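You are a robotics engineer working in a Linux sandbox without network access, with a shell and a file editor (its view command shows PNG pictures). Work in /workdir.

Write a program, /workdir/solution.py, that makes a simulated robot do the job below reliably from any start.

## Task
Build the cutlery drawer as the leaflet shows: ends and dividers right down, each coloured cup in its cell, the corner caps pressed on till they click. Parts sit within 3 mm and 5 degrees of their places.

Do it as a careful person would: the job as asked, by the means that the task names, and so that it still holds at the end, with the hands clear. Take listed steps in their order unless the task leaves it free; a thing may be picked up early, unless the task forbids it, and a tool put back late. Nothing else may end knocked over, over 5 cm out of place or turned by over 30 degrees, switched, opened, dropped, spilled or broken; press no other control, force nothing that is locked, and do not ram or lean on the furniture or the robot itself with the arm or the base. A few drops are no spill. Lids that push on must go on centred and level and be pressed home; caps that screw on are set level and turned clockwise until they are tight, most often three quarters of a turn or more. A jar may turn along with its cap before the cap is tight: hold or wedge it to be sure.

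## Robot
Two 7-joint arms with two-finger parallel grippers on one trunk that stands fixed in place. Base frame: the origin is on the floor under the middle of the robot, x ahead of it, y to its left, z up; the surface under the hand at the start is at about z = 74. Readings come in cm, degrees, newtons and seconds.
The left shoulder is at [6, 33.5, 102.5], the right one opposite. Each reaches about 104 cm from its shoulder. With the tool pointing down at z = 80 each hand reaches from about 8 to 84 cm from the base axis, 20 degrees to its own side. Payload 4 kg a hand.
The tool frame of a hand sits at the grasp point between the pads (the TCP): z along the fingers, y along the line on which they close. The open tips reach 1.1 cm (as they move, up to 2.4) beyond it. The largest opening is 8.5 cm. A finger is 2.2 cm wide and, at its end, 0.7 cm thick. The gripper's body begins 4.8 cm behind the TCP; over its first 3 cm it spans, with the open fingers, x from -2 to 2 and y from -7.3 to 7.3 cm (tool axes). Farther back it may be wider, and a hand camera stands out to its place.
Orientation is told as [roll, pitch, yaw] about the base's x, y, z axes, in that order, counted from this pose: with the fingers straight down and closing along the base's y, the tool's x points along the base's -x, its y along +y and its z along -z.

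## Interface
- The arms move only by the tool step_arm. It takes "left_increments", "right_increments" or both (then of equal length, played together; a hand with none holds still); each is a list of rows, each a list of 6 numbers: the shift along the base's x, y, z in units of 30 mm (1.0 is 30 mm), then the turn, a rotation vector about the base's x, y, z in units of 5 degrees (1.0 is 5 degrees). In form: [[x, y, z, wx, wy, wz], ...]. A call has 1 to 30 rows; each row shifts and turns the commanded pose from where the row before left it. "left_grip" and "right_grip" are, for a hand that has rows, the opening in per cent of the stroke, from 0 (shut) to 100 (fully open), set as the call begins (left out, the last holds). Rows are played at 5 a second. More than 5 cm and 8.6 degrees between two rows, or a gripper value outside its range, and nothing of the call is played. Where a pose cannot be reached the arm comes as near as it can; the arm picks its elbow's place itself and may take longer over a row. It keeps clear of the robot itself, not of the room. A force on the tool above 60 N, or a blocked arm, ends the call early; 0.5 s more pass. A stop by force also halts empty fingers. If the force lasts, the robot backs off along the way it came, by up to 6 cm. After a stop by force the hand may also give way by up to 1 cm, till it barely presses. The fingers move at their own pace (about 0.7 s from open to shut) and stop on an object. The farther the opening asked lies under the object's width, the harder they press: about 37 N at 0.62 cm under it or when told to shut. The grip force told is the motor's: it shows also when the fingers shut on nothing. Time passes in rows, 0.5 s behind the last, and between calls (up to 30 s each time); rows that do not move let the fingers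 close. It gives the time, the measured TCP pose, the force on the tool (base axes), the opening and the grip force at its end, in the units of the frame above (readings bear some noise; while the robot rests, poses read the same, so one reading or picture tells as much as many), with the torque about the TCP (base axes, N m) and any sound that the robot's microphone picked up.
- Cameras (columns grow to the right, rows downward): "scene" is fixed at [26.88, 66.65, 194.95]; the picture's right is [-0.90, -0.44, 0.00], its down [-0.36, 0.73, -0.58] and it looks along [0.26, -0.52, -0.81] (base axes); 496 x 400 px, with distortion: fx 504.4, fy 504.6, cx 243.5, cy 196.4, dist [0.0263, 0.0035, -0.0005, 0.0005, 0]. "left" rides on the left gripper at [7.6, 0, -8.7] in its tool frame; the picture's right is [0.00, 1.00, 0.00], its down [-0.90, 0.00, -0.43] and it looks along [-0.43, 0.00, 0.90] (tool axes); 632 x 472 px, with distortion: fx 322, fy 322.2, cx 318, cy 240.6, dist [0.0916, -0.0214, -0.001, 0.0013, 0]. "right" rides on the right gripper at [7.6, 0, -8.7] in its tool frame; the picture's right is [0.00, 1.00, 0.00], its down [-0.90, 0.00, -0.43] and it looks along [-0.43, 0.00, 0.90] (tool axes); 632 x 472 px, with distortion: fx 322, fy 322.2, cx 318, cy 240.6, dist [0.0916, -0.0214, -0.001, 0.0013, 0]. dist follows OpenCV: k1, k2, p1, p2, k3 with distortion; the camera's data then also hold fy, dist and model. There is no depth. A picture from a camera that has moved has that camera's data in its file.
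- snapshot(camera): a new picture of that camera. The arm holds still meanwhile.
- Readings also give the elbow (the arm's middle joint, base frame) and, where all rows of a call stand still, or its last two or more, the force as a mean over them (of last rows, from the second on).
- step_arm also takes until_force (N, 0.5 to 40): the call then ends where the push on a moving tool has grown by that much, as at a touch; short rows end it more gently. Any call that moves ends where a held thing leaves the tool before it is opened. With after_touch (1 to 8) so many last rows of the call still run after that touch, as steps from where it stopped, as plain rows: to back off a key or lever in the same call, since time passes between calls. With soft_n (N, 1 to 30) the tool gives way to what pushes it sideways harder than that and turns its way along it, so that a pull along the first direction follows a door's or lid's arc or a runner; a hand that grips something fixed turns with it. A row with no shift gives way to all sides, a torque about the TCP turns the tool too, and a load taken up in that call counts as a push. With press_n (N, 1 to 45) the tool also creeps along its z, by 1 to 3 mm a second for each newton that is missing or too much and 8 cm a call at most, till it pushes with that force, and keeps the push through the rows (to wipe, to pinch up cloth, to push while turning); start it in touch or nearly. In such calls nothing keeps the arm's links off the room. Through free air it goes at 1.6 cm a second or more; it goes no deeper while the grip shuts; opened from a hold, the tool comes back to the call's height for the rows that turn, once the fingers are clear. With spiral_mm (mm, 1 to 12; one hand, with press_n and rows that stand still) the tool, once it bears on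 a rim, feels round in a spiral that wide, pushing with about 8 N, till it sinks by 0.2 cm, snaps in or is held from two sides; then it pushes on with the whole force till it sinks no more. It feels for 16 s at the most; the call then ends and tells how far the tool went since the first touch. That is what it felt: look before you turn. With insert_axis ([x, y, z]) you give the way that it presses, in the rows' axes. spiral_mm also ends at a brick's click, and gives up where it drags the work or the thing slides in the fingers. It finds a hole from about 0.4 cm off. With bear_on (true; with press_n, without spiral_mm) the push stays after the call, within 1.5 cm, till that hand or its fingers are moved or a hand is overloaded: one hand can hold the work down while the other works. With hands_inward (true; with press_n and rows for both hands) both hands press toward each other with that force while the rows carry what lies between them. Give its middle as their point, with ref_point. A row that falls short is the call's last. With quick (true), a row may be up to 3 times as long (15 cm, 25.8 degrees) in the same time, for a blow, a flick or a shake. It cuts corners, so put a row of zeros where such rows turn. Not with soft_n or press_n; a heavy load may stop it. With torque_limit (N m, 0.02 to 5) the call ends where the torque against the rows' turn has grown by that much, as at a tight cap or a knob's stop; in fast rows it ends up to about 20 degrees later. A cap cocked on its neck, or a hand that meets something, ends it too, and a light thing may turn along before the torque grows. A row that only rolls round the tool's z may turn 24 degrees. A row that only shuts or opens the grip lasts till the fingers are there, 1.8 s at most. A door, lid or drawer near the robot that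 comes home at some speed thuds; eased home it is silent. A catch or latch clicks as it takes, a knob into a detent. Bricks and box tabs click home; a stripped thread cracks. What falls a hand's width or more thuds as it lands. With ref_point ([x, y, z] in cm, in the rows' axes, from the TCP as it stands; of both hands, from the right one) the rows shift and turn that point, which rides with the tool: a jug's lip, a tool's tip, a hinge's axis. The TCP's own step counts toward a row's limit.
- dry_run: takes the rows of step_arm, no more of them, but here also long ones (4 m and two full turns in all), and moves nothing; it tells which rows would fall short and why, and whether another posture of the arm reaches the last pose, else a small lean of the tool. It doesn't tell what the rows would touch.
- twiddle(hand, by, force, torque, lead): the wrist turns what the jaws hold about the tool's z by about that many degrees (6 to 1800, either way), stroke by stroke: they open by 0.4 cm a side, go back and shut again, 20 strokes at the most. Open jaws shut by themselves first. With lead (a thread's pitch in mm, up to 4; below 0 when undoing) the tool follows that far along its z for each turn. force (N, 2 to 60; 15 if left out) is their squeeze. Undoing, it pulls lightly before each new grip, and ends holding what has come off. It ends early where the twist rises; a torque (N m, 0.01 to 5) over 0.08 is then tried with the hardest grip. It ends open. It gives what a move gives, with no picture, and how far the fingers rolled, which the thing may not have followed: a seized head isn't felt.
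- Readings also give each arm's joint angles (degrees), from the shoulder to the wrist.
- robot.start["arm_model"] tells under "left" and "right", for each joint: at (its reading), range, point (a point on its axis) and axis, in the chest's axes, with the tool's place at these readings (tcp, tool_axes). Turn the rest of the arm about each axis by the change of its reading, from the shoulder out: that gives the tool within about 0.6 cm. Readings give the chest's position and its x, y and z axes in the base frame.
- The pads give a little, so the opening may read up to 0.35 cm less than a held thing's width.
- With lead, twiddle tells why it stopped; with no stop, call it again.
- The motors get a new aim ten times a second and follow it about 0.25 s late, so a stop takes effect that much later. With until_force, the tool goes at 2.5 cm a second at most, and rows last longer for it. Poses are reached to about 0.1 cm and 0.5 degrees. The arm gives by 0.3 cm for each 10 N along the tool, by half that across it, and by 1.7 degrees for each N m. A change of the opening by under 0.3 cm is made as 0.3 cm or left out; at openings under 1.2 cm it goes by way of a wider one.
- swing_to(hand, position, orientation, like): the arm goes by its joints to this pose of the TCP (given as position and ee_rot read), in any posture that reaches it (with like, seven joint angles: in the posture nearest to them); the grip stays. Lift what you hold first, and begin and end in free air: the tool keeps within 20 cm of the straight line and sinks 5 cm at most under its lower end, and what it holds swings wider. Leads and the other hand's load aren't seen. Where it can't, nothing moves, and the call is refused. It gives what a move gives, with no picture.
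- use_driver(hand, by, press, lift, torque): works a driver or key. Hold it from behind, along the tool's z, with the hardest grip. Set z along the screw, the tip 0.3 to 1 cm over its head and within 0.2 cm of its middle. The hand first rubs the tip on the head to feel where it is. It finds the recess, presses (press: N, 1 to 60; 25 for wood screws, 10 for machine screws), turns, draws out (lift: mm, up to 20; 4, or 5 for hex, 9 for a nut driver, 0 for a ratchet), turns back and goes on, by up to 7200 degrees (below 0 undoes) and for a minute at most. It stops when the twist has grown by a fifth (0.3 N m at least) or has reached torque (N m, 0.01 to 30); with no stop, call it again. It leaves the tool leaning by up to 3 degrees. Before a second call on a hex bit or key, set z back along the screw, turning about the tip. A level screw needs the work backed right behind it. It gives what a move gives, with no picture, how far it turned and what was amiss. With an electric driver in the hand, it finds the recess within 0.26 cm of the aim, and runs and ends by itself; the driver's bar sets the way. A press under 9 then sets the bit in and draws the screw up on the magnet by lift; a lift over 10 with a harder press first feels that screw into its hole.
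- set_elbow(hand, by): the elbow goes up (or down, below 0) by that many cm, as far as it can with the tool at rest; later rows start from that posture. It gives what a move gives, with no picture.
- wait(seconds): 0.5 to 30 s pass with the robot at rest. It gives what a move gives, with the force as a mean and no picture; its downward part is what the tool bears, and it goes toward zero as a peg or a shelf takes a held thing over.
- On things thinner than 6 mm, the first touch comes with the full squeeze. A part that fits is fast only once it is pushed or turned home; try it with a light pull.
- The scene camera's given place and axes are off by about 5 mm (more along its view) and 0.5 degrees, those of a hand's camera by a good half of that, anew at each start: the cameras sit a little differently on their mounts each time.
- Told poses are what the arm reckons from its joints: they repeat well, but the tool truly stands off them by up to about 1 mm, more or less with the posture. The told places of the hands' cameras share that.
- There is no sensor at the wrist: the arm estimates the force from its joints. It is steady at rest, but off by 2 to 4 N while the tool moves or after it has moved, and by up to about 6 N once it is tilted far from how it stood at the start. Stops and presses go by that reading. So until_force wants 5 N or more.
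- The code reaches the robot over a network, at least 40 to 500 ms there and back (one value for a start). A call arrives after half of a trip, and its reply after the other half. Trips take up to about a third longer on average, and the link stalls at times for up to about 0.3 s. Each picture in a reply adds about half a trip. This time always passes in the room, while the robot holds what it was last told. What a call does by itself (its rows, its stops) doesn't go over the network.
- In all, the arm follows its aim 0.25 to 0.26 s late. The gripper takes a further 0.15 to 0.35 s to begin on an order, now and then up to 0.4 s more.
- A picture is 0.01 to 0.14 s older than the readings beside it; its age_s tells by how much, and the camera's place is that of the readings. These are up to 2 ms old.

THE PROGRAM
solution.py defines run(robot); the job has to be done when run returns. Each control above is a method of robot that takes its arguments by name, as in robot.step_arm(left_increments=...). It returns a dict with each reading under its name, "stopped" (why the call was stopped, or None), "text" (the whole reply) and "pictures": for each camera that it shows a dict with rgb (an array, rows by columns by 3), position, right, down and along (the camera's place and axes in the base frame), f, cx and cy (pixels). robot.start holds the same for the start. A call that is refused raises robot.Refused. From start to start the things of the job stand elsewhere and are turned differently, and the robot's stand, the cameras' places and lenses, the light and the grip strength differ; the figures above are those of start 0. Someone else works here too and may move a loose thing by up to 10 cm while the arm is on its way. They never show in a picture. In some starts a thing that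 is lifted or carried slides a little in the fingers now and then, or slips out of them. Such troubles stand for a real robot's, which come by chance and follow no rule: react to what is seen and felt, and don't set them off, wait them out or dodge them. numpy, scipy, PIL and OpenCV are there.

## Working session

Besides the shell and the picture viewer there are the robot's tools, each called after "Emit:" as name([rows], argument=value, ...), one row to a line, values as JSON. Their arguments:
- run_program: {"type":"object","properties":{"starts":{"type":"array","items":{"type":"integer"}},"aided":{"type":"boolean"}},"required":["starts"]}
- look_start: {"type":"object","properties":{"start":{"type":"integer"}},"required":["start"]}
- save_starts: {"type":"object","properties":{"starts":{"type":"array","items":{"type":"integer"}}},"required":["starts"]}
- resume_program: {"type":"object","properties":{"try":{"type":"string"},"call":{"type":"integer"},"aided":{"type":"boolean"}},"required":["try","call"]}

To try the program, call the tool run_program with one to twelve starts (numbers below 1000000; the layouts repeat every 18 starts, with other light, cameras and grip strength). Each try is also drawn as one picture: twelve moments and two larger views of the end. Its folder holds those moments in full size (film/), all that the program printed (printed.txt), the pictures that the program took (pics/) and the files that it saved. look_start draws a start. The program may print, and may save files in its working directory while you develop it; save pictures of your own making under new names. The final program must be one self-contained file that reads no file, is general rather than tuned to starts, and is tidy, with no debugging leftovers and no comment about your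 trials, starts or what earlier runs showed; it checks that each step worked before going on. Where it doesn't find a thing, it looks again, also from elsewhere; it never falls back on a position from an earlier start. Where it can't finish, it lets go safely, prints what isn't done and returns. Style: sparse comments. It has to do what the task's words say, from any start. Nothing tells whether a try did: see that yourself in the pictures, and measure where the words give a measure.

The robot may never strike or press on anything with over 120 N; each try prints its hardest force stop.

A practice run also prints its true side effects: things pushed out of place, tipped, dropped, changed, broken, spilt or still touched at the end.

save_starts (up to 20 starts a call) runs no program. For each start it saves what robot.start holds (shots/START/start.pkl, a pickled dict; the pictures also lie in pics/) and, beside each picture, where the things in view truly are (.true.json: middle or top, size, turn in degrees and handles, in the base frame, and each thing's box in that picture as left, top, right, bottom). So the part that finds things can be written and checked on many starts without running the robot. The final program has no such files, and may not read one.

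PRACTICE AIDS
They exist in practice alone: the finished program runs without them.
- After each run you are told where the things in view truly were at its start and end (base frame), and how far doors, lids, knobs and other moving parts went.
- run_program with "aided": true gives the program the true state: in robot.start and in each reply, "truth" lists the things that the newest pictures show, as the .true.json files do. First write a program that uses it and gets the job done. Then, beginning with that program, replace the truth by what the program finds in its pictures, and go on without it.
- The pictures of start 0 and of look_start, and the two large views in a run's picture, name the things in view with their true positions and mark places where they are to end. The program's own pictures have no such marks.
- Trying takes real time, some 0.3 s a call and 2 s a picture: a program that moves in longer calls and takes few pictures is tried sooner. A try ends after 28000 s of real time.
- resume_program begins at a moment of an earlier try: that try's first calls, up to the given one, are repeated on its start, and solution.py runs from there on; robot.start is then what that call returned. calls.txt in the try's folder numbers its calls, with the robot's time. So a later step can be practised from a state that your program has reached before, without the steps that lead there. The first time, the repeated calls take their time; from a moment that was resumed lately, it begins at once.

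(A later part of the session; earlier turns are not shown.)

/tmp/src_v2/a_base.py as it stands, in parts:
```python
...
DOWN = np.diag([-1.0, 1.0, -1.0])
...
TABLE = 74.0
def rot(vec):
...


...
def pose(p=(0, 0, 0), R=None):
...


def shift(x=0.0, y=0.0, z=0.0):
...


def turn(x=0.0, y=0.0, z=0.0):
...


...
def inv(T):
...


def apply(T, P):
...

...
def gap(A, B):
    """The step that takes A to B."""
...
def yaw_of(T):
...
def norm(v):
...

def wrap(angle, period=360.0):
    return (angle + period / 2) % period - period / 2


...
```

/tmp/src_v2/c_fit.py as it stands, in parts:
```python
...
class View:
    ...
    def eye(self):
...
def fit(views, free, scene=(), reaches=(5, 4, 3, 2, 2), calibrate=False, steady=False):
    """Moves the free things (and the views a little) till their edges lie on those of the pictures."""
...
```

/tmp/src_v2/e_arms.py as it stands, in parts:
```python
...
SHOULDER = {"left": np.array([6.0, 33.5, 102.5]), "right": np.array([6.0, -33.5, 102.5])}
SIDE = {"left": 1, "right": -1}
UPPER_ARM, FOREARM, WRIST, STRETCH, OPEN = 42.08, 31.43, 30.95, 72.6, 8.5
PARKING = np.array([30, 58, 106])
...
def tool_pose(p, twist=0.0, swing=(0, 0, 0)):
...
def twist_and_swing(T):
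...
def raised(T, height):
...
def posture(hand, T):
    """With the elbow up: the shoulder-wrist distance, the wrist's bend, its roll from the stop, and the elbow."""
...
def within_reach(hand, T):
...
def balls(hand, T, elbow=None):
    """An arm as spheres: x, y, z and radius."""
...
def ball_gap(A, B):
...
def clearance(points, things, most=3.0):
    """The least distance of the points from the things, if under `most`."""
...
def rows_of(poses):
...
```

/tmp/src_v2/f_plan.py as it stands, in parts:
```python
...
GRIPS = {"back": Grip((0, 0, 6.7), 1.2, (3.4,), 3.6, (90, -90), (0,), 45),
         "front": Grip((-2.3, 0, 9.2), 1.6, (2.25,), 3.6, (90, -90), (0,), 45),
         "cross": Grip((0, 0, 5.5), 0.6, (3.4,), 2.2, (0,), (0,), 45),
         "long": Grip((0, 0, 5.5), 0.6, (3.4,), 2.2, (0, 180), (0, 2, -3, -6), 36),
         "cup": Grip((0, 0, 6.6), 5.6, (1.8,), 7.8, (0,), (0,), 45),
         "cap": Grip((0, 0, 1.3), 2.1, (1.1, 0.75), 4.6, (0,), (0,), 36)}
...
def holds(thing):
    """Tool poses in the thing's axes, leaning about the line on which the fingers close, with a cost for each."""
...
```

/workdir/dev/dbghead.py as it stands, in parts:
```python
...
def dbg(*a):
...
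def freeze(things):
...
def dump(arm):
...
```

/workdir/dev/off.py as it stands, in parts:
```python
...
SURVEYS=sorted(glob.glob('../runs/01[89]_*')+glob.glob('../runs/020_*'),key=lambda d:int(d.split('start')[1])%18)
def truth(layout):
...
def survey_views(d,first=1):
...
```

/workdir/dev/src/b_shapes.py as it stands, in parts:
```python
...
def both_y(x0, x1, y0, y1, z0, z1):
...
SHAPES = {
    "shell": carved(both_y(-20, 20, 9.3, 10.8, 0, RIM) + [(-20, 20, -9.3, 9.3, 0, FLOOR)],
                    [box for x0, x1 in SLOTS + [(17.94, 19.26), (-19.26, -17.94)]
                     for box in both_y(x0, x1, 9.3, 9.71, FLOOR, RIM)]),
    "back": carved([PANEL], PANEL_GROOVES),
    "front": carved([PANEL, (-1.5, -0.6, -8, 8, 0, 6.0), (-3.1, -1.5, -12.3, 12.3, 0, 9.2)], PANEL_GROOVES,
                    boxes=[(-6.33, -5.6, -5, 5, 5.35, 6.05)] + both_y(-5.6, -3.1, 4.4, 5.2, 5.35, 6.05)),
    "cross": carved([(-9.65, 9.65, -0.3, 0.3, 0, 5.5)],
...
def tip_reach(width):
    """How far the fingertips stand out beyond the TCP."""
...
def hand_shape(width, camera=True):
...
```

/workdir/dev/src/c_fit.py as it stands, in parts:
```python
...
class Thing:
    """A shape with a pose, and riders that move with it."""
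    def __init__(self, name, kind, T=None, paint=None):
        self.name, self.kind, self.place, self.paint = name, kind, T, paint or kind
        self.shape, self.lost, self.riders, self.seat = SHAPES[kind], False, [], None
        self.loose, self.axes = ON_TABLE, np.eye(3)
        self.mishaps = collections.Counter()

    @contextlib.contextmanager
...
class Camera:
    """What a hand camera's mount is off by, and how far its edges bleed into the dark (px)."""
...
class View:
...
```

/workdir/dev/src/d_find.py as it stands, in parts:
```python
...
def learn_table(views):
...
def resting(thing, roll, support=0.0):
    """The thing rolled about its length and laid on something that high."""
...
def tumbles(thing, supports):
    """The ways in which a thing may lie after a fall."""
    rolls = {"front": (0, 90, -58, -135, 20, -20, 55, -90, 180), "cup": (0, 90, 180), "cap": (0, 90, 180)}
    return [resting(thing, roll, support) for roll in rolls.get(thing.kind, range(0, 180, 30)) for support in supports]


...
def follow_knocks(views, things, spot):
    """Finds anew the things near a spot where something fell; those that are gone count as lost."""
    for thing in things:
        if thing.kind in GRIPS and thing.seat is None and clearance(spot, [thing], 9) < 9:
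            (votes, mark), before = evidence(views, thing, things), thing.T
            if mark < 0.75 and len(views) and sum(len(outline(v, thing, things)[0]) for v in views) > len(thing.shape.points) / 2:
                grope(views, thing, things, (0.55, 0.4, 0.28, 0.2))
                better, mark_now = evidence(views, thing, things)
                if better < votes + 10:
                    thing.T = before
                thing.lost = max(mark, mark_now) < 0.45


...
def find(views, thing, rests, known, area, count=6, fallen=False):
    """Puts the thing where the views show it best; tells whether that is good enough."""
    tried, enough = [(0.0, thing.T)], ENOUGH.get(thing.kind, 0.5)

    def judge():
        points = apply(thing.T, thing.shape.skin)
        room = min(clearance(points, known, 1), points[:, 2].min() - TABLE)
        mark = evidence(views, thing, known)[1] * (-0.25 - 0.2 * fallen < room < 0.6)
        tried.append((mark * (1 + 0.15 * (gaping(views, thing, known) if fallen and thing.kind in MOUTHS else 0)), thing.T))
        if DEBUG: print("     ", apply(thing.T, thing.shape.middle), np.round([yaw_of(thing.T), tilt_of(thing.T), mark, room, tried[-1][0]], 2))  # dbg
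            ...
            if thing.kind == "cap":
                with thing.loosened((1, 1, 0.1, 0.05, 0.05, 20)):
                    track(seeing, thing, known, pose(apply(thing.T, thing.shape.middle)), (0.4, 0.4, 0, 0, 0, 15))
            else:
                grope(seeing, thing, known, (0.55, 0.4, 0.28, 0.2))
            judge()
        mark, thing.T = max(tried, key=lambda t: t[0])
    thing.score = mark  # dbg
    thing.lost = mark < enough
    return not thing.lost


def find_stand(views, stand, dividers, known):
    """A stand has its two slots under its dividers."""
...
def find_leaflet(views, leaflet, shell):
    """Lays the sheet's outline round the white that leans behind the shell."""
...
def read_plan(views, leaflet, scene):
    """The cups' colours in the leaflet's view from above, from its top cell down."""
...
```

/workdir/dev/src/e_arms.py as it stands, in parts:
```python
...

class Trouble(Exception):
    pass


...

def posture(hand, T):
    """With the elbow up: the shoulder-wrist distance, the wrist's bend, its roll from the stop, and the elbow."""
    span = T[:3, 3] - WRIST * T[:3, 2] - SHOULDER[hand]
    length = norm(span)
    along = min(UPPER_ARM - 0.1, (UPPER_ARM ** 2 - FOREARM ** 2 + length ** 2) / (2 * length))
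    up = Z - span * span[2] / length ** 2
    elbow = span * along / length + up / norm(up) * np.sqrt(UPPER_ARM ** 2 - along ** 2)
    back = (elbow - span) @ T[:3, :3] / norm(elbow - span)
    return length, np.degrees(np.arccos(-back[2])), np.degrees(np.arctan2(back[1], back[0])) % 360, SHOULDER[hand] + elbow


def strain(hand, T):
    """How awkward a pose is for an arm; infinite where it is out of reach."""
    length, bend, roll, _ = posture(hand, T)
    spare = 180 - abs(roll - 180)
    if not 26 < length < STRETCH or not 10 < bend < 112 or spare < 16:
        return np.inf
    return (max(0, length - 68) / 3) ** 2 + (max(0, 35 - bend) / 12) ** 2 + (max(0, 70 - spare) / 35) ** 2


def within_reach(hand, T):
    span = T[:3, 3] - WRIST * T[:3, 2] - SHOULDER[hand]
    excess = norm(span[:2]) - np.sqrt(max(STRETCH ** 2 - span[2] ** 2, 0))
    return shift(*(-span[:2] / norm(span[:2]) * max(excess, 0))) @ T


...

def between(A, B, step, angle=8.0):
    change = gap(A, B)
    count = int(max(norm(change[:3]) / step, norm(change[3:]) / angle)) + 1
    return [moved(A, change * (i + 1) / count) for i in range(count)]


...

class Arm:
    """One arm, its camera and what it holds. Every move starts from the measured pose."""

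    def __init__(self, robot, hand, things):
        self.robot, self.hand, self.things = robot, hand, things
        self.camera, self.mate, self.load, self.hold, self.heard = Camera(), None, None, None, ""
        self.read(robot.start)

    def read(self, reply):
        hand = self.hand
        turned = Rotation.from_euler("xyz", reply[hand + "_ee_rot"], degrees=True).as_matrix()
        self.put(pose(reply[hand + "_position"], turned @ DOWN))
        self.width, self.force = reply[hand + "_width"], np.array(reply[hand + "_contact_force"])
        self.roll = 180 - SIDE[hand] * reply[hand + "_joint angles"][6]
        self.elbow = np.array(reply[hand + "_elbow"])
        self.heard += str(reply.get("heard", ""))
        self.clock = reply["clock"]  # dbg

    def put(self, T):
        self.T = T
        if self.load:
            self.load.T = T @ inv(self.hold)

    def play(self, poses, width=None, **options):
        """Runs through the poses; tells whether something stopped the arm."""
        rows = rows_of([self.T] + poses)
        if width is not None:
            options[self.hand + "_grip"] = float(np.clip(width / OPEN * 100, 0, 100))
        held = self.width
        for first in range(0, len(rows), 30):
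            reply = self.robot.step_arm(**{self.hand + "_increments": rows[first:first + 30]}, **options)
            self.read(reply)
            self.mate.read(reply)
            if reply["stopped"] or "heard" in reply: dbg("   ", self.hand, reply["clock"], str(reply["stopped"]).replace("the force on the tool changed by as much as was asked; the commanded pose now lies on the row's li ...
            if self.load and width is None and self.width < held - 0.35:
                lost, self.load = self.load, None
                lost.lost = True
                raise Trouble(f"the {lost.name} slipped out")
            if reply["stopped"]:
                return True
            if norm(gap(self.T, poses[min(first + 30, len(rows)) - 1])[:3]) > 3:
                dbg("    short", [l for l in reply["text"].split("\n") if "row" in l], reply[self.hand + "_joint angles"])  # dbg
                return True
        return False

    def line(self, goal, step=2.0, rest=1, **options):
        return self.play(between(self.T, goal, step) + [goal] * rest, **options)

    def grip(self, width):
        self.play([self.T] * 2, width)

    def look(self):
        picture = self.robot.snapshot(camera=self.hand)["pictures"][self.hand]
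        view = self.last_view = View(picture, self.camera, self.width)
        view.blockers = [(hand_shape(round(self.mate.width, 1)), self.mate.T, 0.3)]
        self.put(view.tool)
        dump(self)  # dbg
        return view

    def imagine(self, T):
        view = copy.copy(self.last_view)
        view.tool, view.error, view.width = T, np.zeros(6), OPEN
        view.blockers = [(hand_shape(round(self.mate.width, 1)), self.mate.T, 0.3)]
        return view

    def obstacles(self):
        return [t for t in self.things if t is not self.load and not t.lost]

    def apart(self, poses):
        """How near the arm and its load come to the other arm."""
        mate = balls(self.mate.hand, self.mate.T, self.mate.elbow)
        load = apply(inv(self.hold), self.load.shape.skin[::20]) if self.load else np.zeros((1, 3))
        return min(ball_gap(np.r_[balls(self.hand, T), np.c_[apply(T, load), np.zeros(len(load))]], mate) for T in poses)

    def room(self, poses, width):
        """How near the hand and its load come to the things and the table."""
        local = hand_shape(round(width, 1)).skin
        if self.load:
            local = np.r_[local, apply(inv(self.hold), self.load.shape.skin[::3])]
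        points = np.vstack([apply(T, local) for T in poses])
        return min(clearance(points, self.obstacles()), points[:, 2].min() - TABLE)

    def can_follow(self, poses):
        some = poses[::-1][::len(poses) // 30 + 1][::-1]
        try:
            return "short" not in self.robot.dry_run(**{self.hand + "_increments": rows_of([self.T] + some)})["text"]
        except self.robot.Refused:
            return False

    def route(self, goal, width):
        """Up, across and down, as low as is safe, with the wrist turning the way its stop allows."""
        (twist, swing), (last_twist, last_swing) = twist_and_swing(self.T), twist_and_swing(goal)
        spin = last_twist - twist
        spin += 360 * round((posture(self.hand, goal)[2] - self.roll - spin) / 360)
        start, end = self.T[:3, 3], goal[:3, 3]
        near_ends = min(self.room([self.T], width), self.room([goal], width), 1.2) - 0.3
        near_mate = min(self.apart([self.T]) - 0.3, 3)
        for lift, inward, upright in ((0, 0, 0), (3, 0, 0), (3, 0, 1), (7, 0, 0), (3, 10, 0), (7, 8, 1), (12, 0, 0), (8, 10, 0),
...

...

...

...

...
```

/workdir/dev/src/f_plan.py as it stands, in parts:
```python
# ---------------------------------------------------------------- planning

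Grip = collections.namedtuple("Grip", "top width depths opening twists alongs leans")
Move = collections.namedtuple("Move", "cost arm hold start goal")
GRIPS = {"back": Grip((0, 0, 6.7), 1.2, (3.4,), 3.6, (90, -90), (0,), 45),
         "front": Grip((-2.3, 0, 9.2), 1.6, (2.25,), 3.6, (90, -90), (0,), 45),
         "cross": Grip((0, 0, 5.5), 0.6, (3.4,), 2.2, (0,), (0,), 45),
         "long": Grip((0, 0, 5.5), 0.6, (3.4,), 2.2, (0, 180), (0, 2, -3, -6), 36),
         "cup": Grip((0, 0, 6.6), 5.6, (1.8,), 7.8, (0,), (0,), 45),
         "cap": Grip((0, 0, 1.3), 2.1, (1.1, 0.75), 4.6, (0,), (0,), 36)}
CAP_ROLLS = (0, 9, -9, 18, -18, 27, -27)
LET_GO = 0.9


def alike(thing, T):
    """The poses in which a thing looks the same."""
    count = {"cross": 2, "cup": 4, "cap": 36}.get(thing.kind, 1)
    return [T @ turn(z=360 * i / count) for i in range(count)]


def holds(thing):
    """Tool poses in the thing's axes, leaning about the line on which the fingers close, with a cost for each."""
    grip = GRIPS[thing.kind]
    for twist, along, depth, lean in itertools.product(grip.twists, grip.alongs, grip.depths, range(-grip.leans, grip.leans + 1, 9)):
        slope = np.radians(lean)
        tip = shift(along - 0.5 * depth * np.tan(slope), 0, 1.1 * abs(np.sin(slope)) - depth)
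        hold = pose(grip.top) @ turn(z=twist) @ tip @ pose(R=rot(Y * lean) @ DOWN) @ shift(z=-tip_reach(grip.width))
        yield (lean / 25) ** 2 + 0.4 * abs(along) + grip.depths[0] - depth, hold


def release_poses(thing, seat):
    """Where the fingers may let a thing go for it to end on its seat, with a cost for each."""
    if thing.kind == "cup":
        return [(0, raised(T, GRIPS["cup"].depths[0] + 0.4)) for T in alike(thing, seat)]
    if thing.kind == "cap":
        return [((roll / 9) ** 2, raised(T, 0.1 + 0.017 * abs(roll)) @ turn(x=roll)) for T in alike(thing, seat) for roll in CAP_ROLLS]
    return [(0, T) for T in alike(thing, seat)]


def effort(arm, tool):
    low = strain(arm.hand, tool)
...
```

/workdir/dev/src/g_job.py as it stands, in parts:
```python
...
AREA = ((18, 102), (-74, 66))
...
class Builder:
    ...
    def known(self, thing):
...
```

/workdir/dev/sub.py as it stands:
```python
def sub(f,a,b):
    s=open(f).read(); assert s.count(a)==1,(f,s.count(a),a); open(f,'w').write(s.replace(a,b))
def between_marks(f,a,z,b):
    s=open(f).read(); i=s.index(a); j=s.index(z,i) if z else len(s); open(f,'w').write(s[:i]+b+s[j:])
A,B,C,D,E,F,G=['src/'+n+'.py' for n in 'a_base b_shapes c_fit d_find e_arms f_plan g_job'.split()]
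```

```bash
cd /workdir/dev; cp -r src /tmp/src_v3pre; cat > /tmp/e.py <<'E'
exec(open('sub.py').read())
sub(B,"boxes=[(-6.33, -5.6, -5, 5, 5.35, 6.05)] + both_y(-5.6, -3.1, 4.4, 5.2, 5.35, 6.05)),","boxes=[(-6.05, -5.3, -5, 5, 4.65, 5.3)] + both_y(-5.3, -3.1, 4.4, 5.2, 4.65, 5.3)),")
sub(D,"(0, 90, -58, -135, 20, -20, 55, -90, 180)","(0, 90, -58, -127, 20, -20, 55, -90, 180)")
sub(A,'''def wrap(''','''def unit(v):
    return v / np.maximum(np.linalg.norm(v, axis=-1, keepdims=True), 1e-9)


def wrap(''')
sub(C,"        self.mishaps = collections.Counter()\n","        self.mishaps = []\n")
sub(D,'''    thing.lost = mark < enough
    return not thing.lost
''','''    thing.lost = mark < enough
    return mark * (not thing.lost)
''')
sub(D,'"""Puts the thing where the views show it best; tells whether that is good enough."""','"""Puts the thing where the views show it best; gives its mark, or zero if that is not good enough."""')
sub(D,"if thing.kind in GRIPS and thing.seat","if thing.kind in EDGES and thing.seat")
between_marks(E,"def posture(","def within_reach",'''def posture(hand, T):
    """With the elbow up: the shoulder-wrist distance, the wrist's bend, its roll from the stop, and the elbow."""
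    span = T[..., :3, 3] - WRIST * T[..., :3, 2] - SHOULDER[hand]
    length = np.linalg.norm(span, axis=-1, keepdims=True)
    along = np.clip((UPPER_ARM ** 2 - FOREARM ** 2 + length ** 2) / (2 * length), 0, UPPER_ARM - 0.1)
    elbow = span * along / length + unit(Z - span * span[..., 2:] / length ** 2) * np.sqrt(UPPER_ARM ** 2 - along ** 2)
    x, y, z = np.einsum("...i,...ij->j...", unit(elbow - span), T[..., :3, :3])
    return length[..., 0], np.degrees(np.arctan2(np.hypot(x, y), -z)), np.degrees(np.arctan2(y, x)) % 360, SHOULDER[hand] + elbow


def strain(hand, T):
    """How awkward poses are for an arm; infinite where they are out of reach."""
    length, bend, roll, _ = posture(hand, T)
    spare = 180 - abs(roll - 180)
    cost = sum(np.maximum(0, excess) ** 2 for excess in ((length - 68) / 3, (35 - bend) / 12, (70 - spare) / 35))
    return np.where((26 < length) & (length < STRETCH) & (10 < bend) & (bend < 112) & (spare > 16), cost, np.inf)


''')
sub(E,'''def between(A, B''','''def cells(points):
    """Where points lie on a map of the table, a centimetre to the cell."""
    return tuple(np.clip(np.round(points[..., axis] + 100).astype(int), 0, 229) for axis in (0, 1))


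def terrain(things):
    heights = np.full((230, 230), TABLE, np.float32)
    for thing in things:
        points = apply(thing.T, thing.shape.skin)
        np.maximum.at(heights, cells(points), points[:, 2])
    return heights


def arched(heights):
    """The lowest arch over the heights."""
    steps = np.arange(len(heights))
    piers = [0]
    while piers[-1] < steps[-1]:
        at = piers[-1]
        piers.append(at + 1 + np.argmax((heights[at + 1:] - heights[at]) / (steps[at + 1:] - at)))
    return np.interp(steps, piers, heights[piers])


def between(A, B''')
between_marks(E,"class Arm:",None,'''class Arm:
    """One arm, its camera and what it holds. Every move starts from the measured pose."""

    def __init__(self, robot, hand, things):
        self.robot, self.hand, self.things = robot, hand, things
        self.camera, self.mate, self.last_view, self.heard = Camera(), None, None, ""
        self.load, self.grasp, self.hold = None, None, None
        self.read(robot.start)

    def read(self, reply):
        hand = self.hand
        turned = Rotation.from_euler("xyz", reply[hand + "_ee_rot"], degrees=True).as_matrix()
        self.put(pose(reply[hand + "_position"], turned @ DOWN))
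        self.width = reply[hand + "_width"]
        self.force = np.array(reply[hand + "_contact_force"])  # dbg
        self.roll = 180 - SIDE[hand] * reply[hand + "_joint angles"][6]
        self.elbow = np.array(reply[hand + "_elbow"])
        self.heard += str(reply.get("heard", ""))
        self.clock = reply["clock"]  # dbg

    def put(self, T):
        self.T = T
        if self.load:
            self.load.T = T @ inv(self.hold)

    def take(self, thing, grasp):
        self.load, self.grasp, self.hold = thing, grasp, grasp.T

    def drop(self):
        """Notes that the load has gone from the fingers."""
        thing, self.load = self.load, None
        thing.lost = True
        dbg("    dropped at", thing.T[:3, 3])  # dbg
        raise Trouble(f"the {thing.name} slipped out")

    def play(self, poses, width=None, **options):
        """Runs through the poses; tells whether something stopped the arm."""
        rows = rows_of([self.T] + poses)
        if width is not None:
            options[self.hand + "_grip"] = float(np.clip(width / OPEN * 100, 0, 100))
        for first in range(0, len(rows), 30):
            try:
                reply = self.robot.step_arm(**{self.hand + "_increments": rows[first:first + 30]}, **options)
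            except self.robot.Refused as refusal:
                raise Trouble(f"a move was refused: {refusal}") from None
            self.read(reply)
            self.mate.read(reply)
            if reply["stopped"] or "heard" in reply: dbg("   ", self.hand, reply["clock"], str(reply["stopped"]).replace("the force on the tool changed by as much as was asked; the commanded pose now lies on the row's line, as far along as the tool got", "force")[:170], reply.get("heard", ""), self.force, self.width)  # dbg
            for arm in (self, self.mate):
                if arm.load and (arm.width < arm.squeezed - 0.3 or arm is self and "left the tool" in str(reply["stopped"])):
                    arm.drop()
            if reply["stopped"]:
                return True
            if norm(gap(self.T, poses[min(first + 30, len(rows)) - 1])[:3]) > 3:
                dbg("    short", [l for l in reply["text"].split("\\n") if "row" in l], reply[self.hand + "_joint angles"])  # dbg
                return True
        return False

    def line(self, goal, step=2.0, rest=1, **options):
        return self.play(between(self.T, goal, step) + [goal] * rest, **options)

    def grip(self, width):
        self.play([self.T] * 2, width)
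        self.squeezed = self.width

    def look(self):
        picture = self.robot.snapshot(camera=self.hand)["pictures"][self.hand]
        view = View(picture, self.camera, self.width)
        view.blockers = [(hand_shape(round(self.mate.width, 1)), self.mate.T, 0.3)]
        if self.last_view and norm(gap(self.last_view.tool, view.tool)) < 0.3:
            view.error = self.last_view.error
        self.last_view = view
        self.put(view.tool)
        dump(self)  # dbg
        return view

    def imagine(self, T):
        view = copy.copy(self.last_view)
        view.tool, view.error, view.width = T, np.zeros(6), OPEN
        view.blockers = [(hand_shape(round(self.mate.width, 1)), self.mate.T, 0.3)]
        return view

    def obstacles(self):
        return [t for t in self.things if t is not self.load and not t.lost]

    def apart(self, poses):
        """How near the arm and its load come to the other arm."""
        mate = balls(self.mate.hand, self.mate.T, self.mate.elbow)
        load = apply(inv(self.hold), self.load.shape.skin[::20]) if self.load else np.zeros((1, 3))
        return min(ball_gap(np.r_[balls(self.hand, T), np.c_[apply(T, load), np.zeros(len(load))]], mate) for T in poses)

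    def skin(self, width):
        """Points on the hand and its load, in the tool's axes."""
        hand = hand_shape(round(width, 1)).skin
        return np.r_[hand, apply(inv(self.hold), self.load.shape.skin[::2])] if self.load else hand

    def room(self, poses, width):
        """How near the hand and its load come to the things and the table."""
        skin = self.skin(width)
        points = np.vstack([apply(T, skin) for T in poses])
        return min(clearance(points, self.obstacles()), points[:, 2].min() - TABLE)

    def can_follow(self, poses):
        some = poses[::-1][::len(poses) // 30 + 1][::-1]
        try:
            return "short" not in self.robot.dry_run(**{self.hand + "_increments": rows_of([self.T] + some)})["text"]
        except self.robot.Refused:
            return False

    def route(self, goal, width):
        """Up, across and down, a load as low as is safe, with the wrist turning the way its stop allows."""
        (twist, swing), (last_twist, last_swing) = twist_and_swing(self.T), twist_and_swing(goal)
        spin = last_twist - twist
        spin += 360 * round((posture(self.hand, goal)[2] - self.roll - spin) / 360)
        start, end, skin = self.T[:3, 3], goal[:3, 3], self.skin(width)
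        near_things = min(self.room([self.T], width), self.room([goal], width), 1.3) - 0.3
        near_mate = min(self.apart([self.T, goal]) - 0.3, 3)
        floor = cv2.dilate(terrain(self.obstacles()), cv2.getStructuringElement(cv2.MORPH_ELLIPSE, (7, 7)))
        floor = floor + 1.8 if self.load else np.maximum(floor + 2.5, TABLE + 9)
        pace, twirl = (2.2, 4.4) if self.load else (4.4, 8.0)
        for lift, inward, upright in DETOURS:
            turning = abs(spin) + (norm(swing) + norm(last_swing) if upright else norm(last_swing - swing))
            count = int(max((norm(end - start) + 2 * inward) / pace, turning / twirl)) + 2
            across = [within_reach(self.hand, tool_pose(start + (end - start) * s - X * inward * np.sin(np.pi * s), twist + spin * s,
                                                        (swing + (last_swing - swing) * s) * (1 - upright * np.sin(np.pi * s))))
                      for s in np.linspace(0, 1, count + 1)]
            lifts = arched(np.array([max(lift, (floor[cells(p)] - p[:, 2]).max()) for p in (apply(T, skin) for T in across)]))
            across = [within_reach(self.hand, raised(T, height)) for T, height in zip(across, lifts)]
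            up, down = between(self.T, across[0], min(pace, 3)), between(across[-1], goal, min(pace, 3))
            across = [T for A, B in zip(across, across[1:]) for T in between(A, B, 4.8, 8.5)]
            path = up + up[-1:] * int(lifts[0] > 0.5) + across + across[-1:] * int(lifts[-1] > 0.5) + down
            if self.apart(path) > near_mate and self.room(path, width) > near_things:
                if self.can_follow(path):
                    return path
                dbg("    cannot follow", self.hand, lift, inward, upright)  # dbg
        return None

    def follow(self, path, width=None):
        """Goes along a route; tells whether the hand got there."""
        stopped = self.play(path + path[-1:], width)
        if stopped and not self.load:
            self.line(self.T @ shift(z=-2))
        miss = gap(self.T, path[-1])
        if norm(miss[:3]) > 1.0 or norm(miss[3:]) > 3: dbg("    travel miss", self.hand, miss, self.roll, posture(self.hand, path[-1])[:3])  # dbg
        return not stopped and norm(miss[:3]) < 1.0 and norm(miss[3:]) < 3

    def visit(self, goal):
        """Tries once to get the open hand to a pose."""
        path = strain(self.hand, goal) < np.inf and self.apart([goal]) > 3 and self.room([goal], OPEN) > 2 and self.route(goal, OPEN)
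        return bool(path) and self.follow(path, OPEN)

    def travel(self, goal, width=None):
        for _ in range(3):
            if not self.mate.load and self.apart([goal]) < 4:
                self.mate.park()
            path = self.route(goal, max(self.width, width or 0))
            if path and self.follow(path, width):
                return
            if not path and not self.mate.load and not self.mate.parked():
                self.mate.park()
            elif not path and not self.parked() and not self.load:
                self.park()
            elif not path:
                break
        raise Trouble(f"the {self.hand} hand has no free way")

    def parked(self):
        return norm(self.T[:3, 3] - PARKING * (1, SIDE[self.hand], 1)) < 2

    def park(self):
        """Takes an empty hand out of the way."""
        for _ in range(3):
            if not self.parked() and not self.load:
                goal = tool_pose(PARKING * (1, SIDE[self.hand], 1), 45 * SIDE[self.hand] + np.clip(self.roll, 70, 290))
                back = between(self.T, self.T @ shift(z=-6), 3)
                path = self.route(goal, self.width) or self.apart(back) > min(1, self.apart([self.T]) - 0.3) and back
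                if path:
                    self.follow(path)
''')
sub(E,'''

class Trouble''','''# extra height, a bow toward the robot, and whether the tool stands upright on the way
DETOURS = ((0, 0, 0), (0, 0, 1), (4, 0, 0), (0, 10, 0), (4, 8, 1), (9, 0, 0), (5, 10, 0), (9, 0, 1), (15, 0, 0), (11, 12, 1),
           (5, 22, 0), (5, 22, 1), (21, 8, 0), (17, 20, 1))


class Trouble''')
sub(E,"self.load, self.grasp, self.hold = None, None, None","self.load, self.grasp, self.hold, self.squeezed = None, None, None, OPEN")
open(F,'w').write('''# ---------------------------------------------------------------- planning

# an edge to grip: a point on it, the way out, the line on which the fingers close, and what is tried there
Edge = collections.namedtuple("Edge", "point out closing width depths alongs leans")
Grasp = collections.namedtuple("Grasp", "cost T width depth seats")
Move = collections.namedtuple("Move", "cost arm grasp start end goal onward", defaults=[None] * 6)
SPREAD, NEAR = (0, 6.4, -6.4), (0, 3.2, -3.2)


def plate_edges(normal, thickness, height, alongs):
    return ([Edge(Z * height, Z, normal, thickness, (3.4,), alongs, 45), Edge(Z * 0, -Z, normal, thickness, (3.4,), SPREAD, 18)]
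            + [Edge((out * thickness + Z * height) / 2, out, Z, height, (thickness - 0.07,), SPREAD, 18) for out in (normal, -normal)])


# the first edge of each part is the one by which it is set in
EDGES = {"back": plate_edges(X, 1.2, 6.7, SPREAD), "cross": plate_edges(Y, 0.6, 5.5, SPREAD),
         "long": plate_edges(Y, 0.6, 5.5, (0, 2, -3, -6.4, 8.7, -10)),
         "front": [Edge((-2.3, 0, 9.2), Z, X, 1.6, (2.25,), NEAR, 45), Edge((-1.25, 0, 0), -Z, X, 3.7, (3.0,), NEAR, 18),
                   Edge((0.6, 0, 3.35), X, Z, 6.7, (1.6,), NEAR, 18), Edge((-6.1, 0, 5.0), -X, Z, 0.8, (2.0,), (0,), 18)],
         "cup": [Edge(Z * 6.6, Z, Y, 5.6, (1.8,), (0,), 45)], "cap": [Edge(Z * 1.3, Z, Y, 2.1, (1.1, 0.75), (0,), 36)]}
# parts that can be gripped from all round: the width, and how far the fingertips go past the middle
ROUND = {"cup": (5.5, (0.6,)), "cap": (2.1, (0.7, 0.38, 0.0))}
CAP_ROLLS = (0, 9, -9, 18, -18, 27, -27)
CUP_DROP, LET_GO, SLACKS = 2.2, 0.9, (2.2, 1.5, 0.8)
REGRIP, HANDOVER = 3.0, 9.0


def alike(thing, T):
    """The poses in which a thing looks the same."""
    count = {"cross": 2, "cup": 4, "cap": 36}.get(thing.kind, 1)
    return [T @ turn(z=360 * i / count) for i in range(count)]


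@functools.lru_cache(None)
def grasps(kind):
    """Tool poses in a part's axes, leaning about the line on which the fingers close."""
    found = []
    for rank, e in enumerate(EDGES[kind]):
        frame = pose(e.point, np.stack([np.cross(e.closing, e.out), e.closing, e.out], 1))
        twists = (0,) if kind in ROUND else (0, 180)
        for twist, along, depth, lean in itertools.product(twists, e.alongs, e.depths, range(-e.leans, e.leans + 1, 9)):
            slope = np.radians(lean)
            tip = shift(along - 0.5 * depth * np.tan(slope), 0, 1.1 * abs(np.sin(slope)) - depth)
            T = frame @ tip @ pose(R=rot(Y * lean) @ rot(Z * twist) @ DOWN) @ shift(z=-tip_reach(e.width))
            cost = (lean / (12 if rank else 25)) ** 2 + 0.4 * abs(along) + e.depths[0] - depth
            found.append(Grasp(cost, T, e.width, depth, rank == 0))
    if kind in ROUND:
        shape, (width, pasts) = SHAPES[kind], ROUND[kind]
        for angle, past in itertools.product(range(0, 360, 15), pasts):
            T = pose(shape.middle, rot(Y * angle) @ DOWN) @ shift(z=past - tip_reach(width))
            found.append(Grasp(1 + 2 * (pasts[0] - past), T, width, shape.hi.max() / 2 + past + 1, False))
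    return found


def release_poses(thing, seat):
    """Where the fingers may let a part go for it to end on its seat, with a cost for each."""
    if thing.kind == "cap":
        return [((roll / 9) ** 2, raised(T, 0.1 + 0.017 * abs(roll)) @ turn(x=roll)) for T in alike(thing, seat) for roll in CAP_ROLLS]
    return [(0, raised(T, CUP_DROP * (thing.kind == "cup"))) for T in alike(thing, seat)]


def backed_off(tool, distance):
    """The tool drawn back off a thing: as nearly upward as its fingers allow."""
    return pose(unit(Z - tool[:3, 1] * tool[2, 1]) * distance) @ tool


def effort(arm, tools, mishaps=()):
    """The cost of working at these poses, more where it has gone wrong before."""
    cost = (strain(arm.hand, tools) + strain(arm.hand, raised(tools, 8))) / 2 + 4 * tools[..., 2, 1] ** 2
    for T in mishaps:
        cost = cost + 3 * np.exp(-(((tools - T)[..., :3, :] / (0.6, 0.6, 0.6, 3)) ** 2).sum((-1, -2)))
    return cost


def above_table(tools, width):
    boxes = hand_shape(round(width, 1)).boxes
    return (np.minimum(*(tools[..., 2, :3] @ boxes[:, :, side].T for side in (0, 1))).min(-1) if False else
            tools[..., 2, 3] - TABLE + (tools[..., 2, :3] @ boxes.mean(2).T - np.abs(tools[..., 2, :3]) @ np.ptp(boxes, axis=2).T / 2).min(-1))


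def fits_in(tool, widths, obstacles, margin=0.1):
    """Whether the hand has room at these openings and distances off the pose."""
    return all(clearance(apply(backed_off(tool, off), hand_shape(round(min(width, OPEN), 1)).skin), obstacles, 0.8) >= margin + off / 12
               for width, off in widths)


def opening(tool, grasp, obstacles):
    """The widest opening with which the fingers get round a thing, or None."""
    for width in np.minimum(np.add(grasp.width, SLACKS), OPEN):
        if fits_in(tool, ((grasp.width, 0), (width, 0), (width, 3)), obstacles) and above_table(tool, width) > 0:
            return width
    return None


def can_let_go(tool, grasp, obstacles):
    return fits_in(tool, ((grasp.width + LET_GO, 0.25), (grasp.width, 0), (grasp.width + LET_GO, 3)), obstacles)


def free_places(thing, spots, obstacles):
    """Poses on the table that a part may be put down in, with a cost for each."""
    room = cv2.distanceTransform((terrain(obstacles) < TABLE + 0.2).astype(np.uint8), cv2.DIST_L2, 3)
    places = []
    for roll in (0, 90) if thing.kind in ROUND else (0,):
        yaws = range(0, 360, 20) if roll or thing.kind not in ROUND else (0, 30, 60)[:3 if thing.kind == "cup" else 1]
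        for spot, rest in itertools.product(spots, [turn(z=yaw) @ resting(thing, roll) for yaw in yaws]):
            T = shift(*spot) @ rest
            free = room[cells(apply(T, thing.shape.skin[::7]))].min()
            if free > (3.5 if thing.kind in ROUND else 2.2):
                places.append((max(0, 6 - free) / 2 + norm(gap(T, thing.T)[:2]) / 40, T))
    return places


class Planner:
    """Finds the first move of the cheapest chain of grips that gets a part to one of its goals."""

    def __init__(self, arms, thing):
        self.thing, self.holder = thing, next((arm for arm in arms if arm.load is thing), None)
        self.obstacles = [t for t in arms[0].things if t is not thing and not t.lost]
        self.grips = [(arm, grasp) for arm in arms for grasp in grasps(thing.kind)]
        if self.holder:
            self.takes = [(np.inf, None)] * len(self.grips) + [(0, thing.T)]
            self.grips.append((self.holder, self.holder.grasp._replace(cost=0, T=self.holder.hold)))
        else:
            self.takes = [self.easiest(*grip, [(0, T) for T in alike(thing, thing.T)], True) for grip in self.grips]
        self.fees = np.array([grasp.cost for _, grasp in self.grips])
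        self.first = self.fees + [cost for cost, _ in self.takes]
        self.meetings = {}

    def costs(self, arm, grasp, poses, taking):
        tools = poses @ grasp.T
        clear = above_table(tools, grasp.width) > (0.02 if taking or self.thing.kind != "cap" else -0.3)
        return np.where(clear, effort(arm, tools, self.thing.mishaps), np.inf)

    def easiest(self, arm, grasp, places, taking):
        """The cheapest of the places at which the arm can take the part that way, or let it go."""
        costs = self.costs(arm, grasp, np.array([T for _, T in places]), taking) + [cost for cost, _ in places]
        best = (np.inf, None)
        for i in np.argsort(costs):
            if costs[i] >= best[0]:
                break
            tool = places[i][1] @ grasp.T
            width = opening(tool, grasp, self.obstacles) if taking else can_let_go(tool, grasp, self.obstacles)
            cost = costs[i] + (2 * max(0, min(OPEN, grasp.width + 1.5) - width) if taking and width else 0)
            if width and cost < best[0]:
                best = (cost, places[i][1])
        return best

    def move(self, g, cost, end, goal, onward=None):
        return Move(cost, *self.grips[g], self.takes[g][1], end, goal, onward)

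    def put_away(self, spots):
        cost, T = self.easiest(*self.grips[-1], free_places(self.thing, spots, self.obstacles) or [(np.inf, np.eye(4))], False)
        return self.move(-1, cost, "table", T)

    def meeting(self, give, take):
        """Where in the air one grip can pass the part to the other, and the cost."""
        (giver, old), (taker, new) = self.grips[give], self.grips[take]
        hand = Thing("hand", "pads", old.T)
        hand.shape = hand_shape(round(min(old.width + 1.5, OPEN), 1))
        skin = hand_shape(round(new.width + SLACKS[0], 1)).skin
        if clearance(np.vstack([apply(new.T @ shift(z=-off), skin) for off in (0, 4)]), [hand], 1) < 0.9:
            return np.inf, None
        costs = self.aloft(give) + self.aloft(take)
        for i in np.argsort(costs)[:20]:
            tools = AIR[i] @ old.T, AIR[i] @ new.T
            points = np.r_[apply(AIR[i], self.thing.shape.skin), apply(tools[0], hand.shape.skin), apply(tools[1], skin)]
            ours, theirs = balls(giver.hand, tools[0]), balls(taker.hand, tools[1] @ shift(z=-10))
            if (costs[i] < np.inf and min(clearance(points, self.obstacles), points[:, 2].min() - TABLE) > 2.5
                    and ball_gap(ours, theirs) > 0.5 and ball_gap(ours[7:], balls(taker.hand, tools[1])[7:]) > 4
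                    and strain(taker.hand, tools[1] @ shift(z=-10)) < np.inf):
                return costs[i], AIR[i]
        return np.inf, None

    @functools.lru_cache(None)
    def aloft(self, g):
        arm, grasp = self.grips[g]
        tools = AIR @ grasp.T
        slant = 1 + tools[:, 2, 2]
        return np.where(slant < 0.8, strain(arm.hand, tools) + 3 * slant ** 2 + (AIR[:, 2, 3] - TABLE) / 25, np.inf)

    def plan(self, goals, spots):
        puts = [self.easiest(arm, grasp, goals, False) if grasp.seats else (np.inf, None) for arm, grasp in self.grips]
        last = np.array([cost for cost, _ in puts])
        g = np.argmin(self.first + last)
        direct = self.move(g, self.first[g] + last[g], "seat", puts[g][1])
        places = direct.cost > 6 and min(self.first.min(), 1e9) < 1e9 and last.min() < np.inf and free_places(self.thing, spots, self.obstacles)
        if not places:
            return direct
        poses = np.array([alike(self.thing, T)[::3 if self.thing.kind == "cap" else 1] for _, T in places])
        lay, lift = (np.array([self.costs(*grip, poses, taking) for grip in self.grips]) for taking in (False, True))
        tolls = np.array([cost for cost, _ in places]) + REGRIP + 2 * (self.thing.kind in ("cross", "long"))
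        passes = self.passes()
        for _ in range(400):
            to_go, laying, lifting = last, lay.min(2), lift.min(2)
            for _ in range(3):
                onward = lifting + (self.fees + to_go)[:, None]
                by_table = laying + onward.min(0) + tolls
                to_go = np.minimum(last, by_table.min(1))
            by_air = passes + self.fees + to_go
            g = np.argmin(self.first + np.minimum(to_go, by_air.min(1)))
            total, take = self.first[g] + min(to_go[g], by_air[g].min()), np.argmin(by_air[g])
            if total >= direct.cost:
                break
            move, sound = None, True
            if by_air[g, take] < to_go[g]:
                if (g, take) not in self.meetings:
                    passes[g, take], self.meetings[g, take] = np.add(self.meeting(g, take)[0], HANDOVER), self.meeting(g, take)[1]
                    continue
                move, g = self.move(g, total, "air", self.meetings[g, take], self.grips[take][1]), take
            for _ in range(3):
                if sound and to_go[g] < last[g]:
                    s = np.argmin(by_table[g])
                    h = np.argmin(onward[:, s])
                    a, b = np.argmin(lay[g, s]), np.argmin(lift[h, s])
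                    move = move or self.move(g, total, "table", poses[s, a])
                    if not can_let_go(poses[s, a] @ self.grips[g][1].T, self.grips[g][1], self.obstacles):
                        lay[g, s, a], sound = np.inf, False
                    if not opening(poses[s, b] @ self.grips[h][1].T, self.grips[h][1], self.obstacles):
                        lift[h, s, b], sound = np.inf, False
                    tolls[s] += not sound
                    g = h
            if sound and move:
                return move
        return direct

    def passes(self):
        """The least that passing the part from each grip to each other one may cost."""
        passes = np.full((len(self.grips),) * 2, np.inf)
        for give, take in itertools.product(np.flatnonzero(self.first < np.inf), range(len(self.grips) - bool(self.holder))):
            (giver, old), (taker, new) = self.grips[give], self.grips[take]
            if self.thing.kind not in ROUND and giver is not taker and new.seats and not old.seats and norm(gap(old.T, new.T)[:3]) > 5:
                passes[give, take] = HANDOVER + (self.aloft(give) + self.aloft(take)).min()
        return passes
''')
sub(F,'''    return (np.minimum(*(tools[..., 2, :3] @ boxes[:, :, side].T for side in (0, 1))).min(-1) if False else
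            tools[..., 2, 3] - TABLE + (tools[..., 2, :3] @ boxes.mean(2).T - np.abs(tools[..., 2, :3]) @ np.ptp(boxes, axis=2).T / 2).min(-1))
''','''    up = tools[..., 2, :3]
    return tools[..., 2, 3] - TABLE + (up @ boxes.mean(2).T - np.abs(up) @ np.ptp(boxes, axis=2).T / 2).min(-1)
''')
sub(F,"REGRIP, HANDOVER = 3.0, 9.0\n",'''REGRIP, HANDOVER = 3.0, 9.0
AIR = np.array([pose(spot, R) for R in Rotation.random(700, 0).as_matrix() for spot in itertools.product((44, 54), (-12, 0, 12), (90, 99))])
''')
sub(F,"min(self.first.min(), 1e9) < 1e9 and last.min() < np.inf","self.first.min() + last.min() < np.inf")
sub(F,"passes[g, take], self.meetings[g, take] = np.add(self.meeting(g, take)[0], HANDOVER), self.meeting(g, take)[1]","passes[g, take], self.meetings[g, take] = self.meeting(g, take)")
sub(F,"                return costs[i], AIR[i]","                return HANDOVER + costs[i], AIR[i]")
E
python3 /tmp/e.py
cat > t7.py <<'E'
exec(open('off.py').read())
DEBUG=len(sys.argv)>2
for L in eval(sys.argv[1]):
    t0=time.time(); vs=survey_views(SURVEYS[L]); W=truth(L); learn_table(vs); known=[]; out=[]
    for name,kind,z in [('shell','shell',0),('front','front',0),('teal','cup',0),('yellow','cup',0),('red','cup',0),('long','long',.5),('long','long',.5),('cross','cross',.5),('cross','cross',.5),('back','back',0)]+[('cap','cap',0)]*4:
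        t=Thing(name,kind,None,paint=name); t1=time.time()
        ok=find(vs,t,[shift(z=TABLE+z)],known,AREA); m=0
        w=min((w for w in W if w.kind==kind),key=lambda w:norm(w.T[:3,3]-t.T[:3,3]))
        e=norm(w.T[:3,3]-t.T[:3,3]); ye=wrap(yaw_of(w.T)-yaw_of(t.T),{'cup':90,'cross':180,'cap':0.01}.get(kind,360))
        out.append(f"{name[:3]} {t.score:.2f}"+(f"/{m:.0f}" if m else '')+(f" !!{e:.1f},{ye:.0f}" if e>0.4 or abs(ye)>4.5 else ''))
        if ok: known.append(t)
        if kind=='shell':
            fit(vs,known,reaches=(4,3,2),calibrate=True)
            lf=Thing('leaflet','leaflet',None); find_leaflet(vs,lf,known[0]); known.append(lf)
    for k,sk in (('long','long stand'),('cross','short stand')):
        st=Thing(sk,sk,None); find_stand(vs,st,[t for t in known if t.kind==k],known); known.append(st)
        w=[w for w in W if w.kind==sk][0]; e=norm(w.T[:3,3]-st.T[:3,3])
        if e>0.4: out.append(f'!!{sk} {e:.1f}')
    print(L,' '.join(out),'|',''.join(c[0] for c in read_plan(vs,lf,known)),'t',round(time.time()-t0),flush=True)
    pickle.dump(freeze(known),open(f'/tmp/found{L}.pkl','wb'))
E
(python3 t7.py "range(0,9)" > /tmp/a1 2>&1 & python3 t7.py "range(9,18)" > /tmp/a2 2>&1; wait); cat /tmp/a1 /tmp/a2
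```

```text
0 she 0.64 fro 0.87 tea 0.78 yel 0.80 red 0.71 lon 0.92 lon 0.84 cro 0.83 cro 0.81 bac 0.86 cap 0.90 cap 0.92 cap 0.93 cap 0.91 | tyr t 25
1 she 0.67 fro 0.88 tea 0.72 yel 0.79 red 0.67 lon 0.85 lon 0.84 cro 0.72 cro 0.75 bac 0.86 cap 0.82 cap 0.82 cap 0.94 cap 0.93 | tyr t 25
2 she 0.69 fro 0.74 tea 0.63 yel 0.70 red 0.71 lon 0.77 lon 0.81 cro 0.87 cro 0.84 bac 0.94 cap 0.83 cap 0.74 cap 0.86 cap 0.22 !!7.3,-0 | tyr t 24
3 she 0.82 fro 0.93 tea 0.71 yel 0.78 red 0.84 lon 0.91 lon 0.87 cro 0.88 cro 0.90 bac 0.96 cap 0.91 cap 0.88 cap 0.89 cap 0.92 | tyr t 23
4 she 0.88 fro 0.86 tea 0.81 yel 0.77 red 0.87 lon 0.82 lon 0.83 cro 0.83 cro 0.87 bac 0.93 cap 0.83 cap 0.89 cap 0.93 cap 0.35 !!23.4,-0 | tyr t 25
5 she 0.91 fro 0.95 tea 0.69 yel 0.82 red 0.72 lon 0.90 lon 0.87 cro 0.89 cro 0.87 bac 0.94 cap 0.90 cap 0.92 cap 0.90 cap 0.18 !!39.3,-0 | tyr t 25
6 she 0.76 fro 0.92 tea 0.63 yel 0.81 red 0.73 lon 0.92 lon 0.90 cro 0.81 cro 0.87 bac 0.94 cap 0.85 cap 0.87 cap 0.87 cap 0.82 | tyr t 25
Traceback (most recent call last):
  File "/workdir/dev/t7.py", line 8, in <module>
    w=min((w for w in W if w.kind==kind),key=lambda w:norm(w.T[:3,3]-t.T[:3,3]))
  File "/workdir/dev/t7.py", line 8, in <lambda>
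    w=min((w for w in W if w.kind==kind),key=lambda w:norm(w.T[:3,3]-t.T[:3,3]))
                                                                     ~~~^^^^^^
TypeError: 'NoneType' object is not subscriptable
9 she 0.75 fro 0.91 tea 0.71 yel 0.73 red 0.68 lon 0.83 lon 0.78 cro 0.85 cro 0.76 bac 0.94 cap 0.89 cap 0.89 cap 0.93 cap 0.91 | tyr t 25
10 she 0.61 fro 0.93 tea 0.81 yel 0.80 red 0.70 lon 0.83 lon 0.84 cro 0.85 cro 0.84 bac 0.92 cap 0.85 cap 0.93 cap 0.89 cap 0.94 | tyr t 27
11 she 0.69 fro 0.88 tea 0.74 yel 0.77 red 0.73 lon 0.83 lon 0.74 cro 0.70 cro 0.76 bac 0.89 cap 0.81 cap 0.86 cap 0.84 cap 0.88 | tyr t 24
12 she 0.67 fro 0.93 tea 0.78 yel 0.91 red 0.75 lon 0.86 lon 0.82 cro 0.82 cro 0.82 bac 0.93 cap 0.94 cap 0.83 cap 0.92 cap 0.89 | tyr t 23
13 she 0.79 fro 0.88 tea 0.73 yel 0.77 red 0.72 lon 0.89 lon 0.82 cro 0.84 cro 0.75 bac 0.94 cap 0.90 cap 0.84 cap 0.91 cap 0.84 | tyr t 25
14 she 0.89 fro 0.92 tea 0.73 yel 0.86 red 0.73 lon 0.89 lon 0.88 cro 0.90 cro 0.81 bac 0.91 cap 0.88 cap 0.93 cap 0.94 cap 0.94 | tyr t 25
15 she 0.86 fro 0.94 tea 0.82 yel 0.85 red 0.76 lon 0.92 lon 0.88 cro 0.76 cro 0.84 bac 0.93 cap 0.84 cap 0.90 cap 0.90 cap 0.92 | tyr t 24
16 she 0.73 fro 0.84 tea 0.68 yel 0.81 red 0.76 lon 0.80 lon 0.81 cro 0.83 cro 0.84 bac 0.92 cap 0.93 cap 0.93 cap 0.87 cap 0.89 | tyr t 25
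17 she 0.82 fro 0.93 tea 0.82 yel 0.85 red 0.80 lon 0.94 lon 0.95 cro 0.88 cro 0.92 bac 0.95 cap 0.94 cap 0.88 cap 0.91 cap 0.36 !!12.0,-0 | tyr t 28
```

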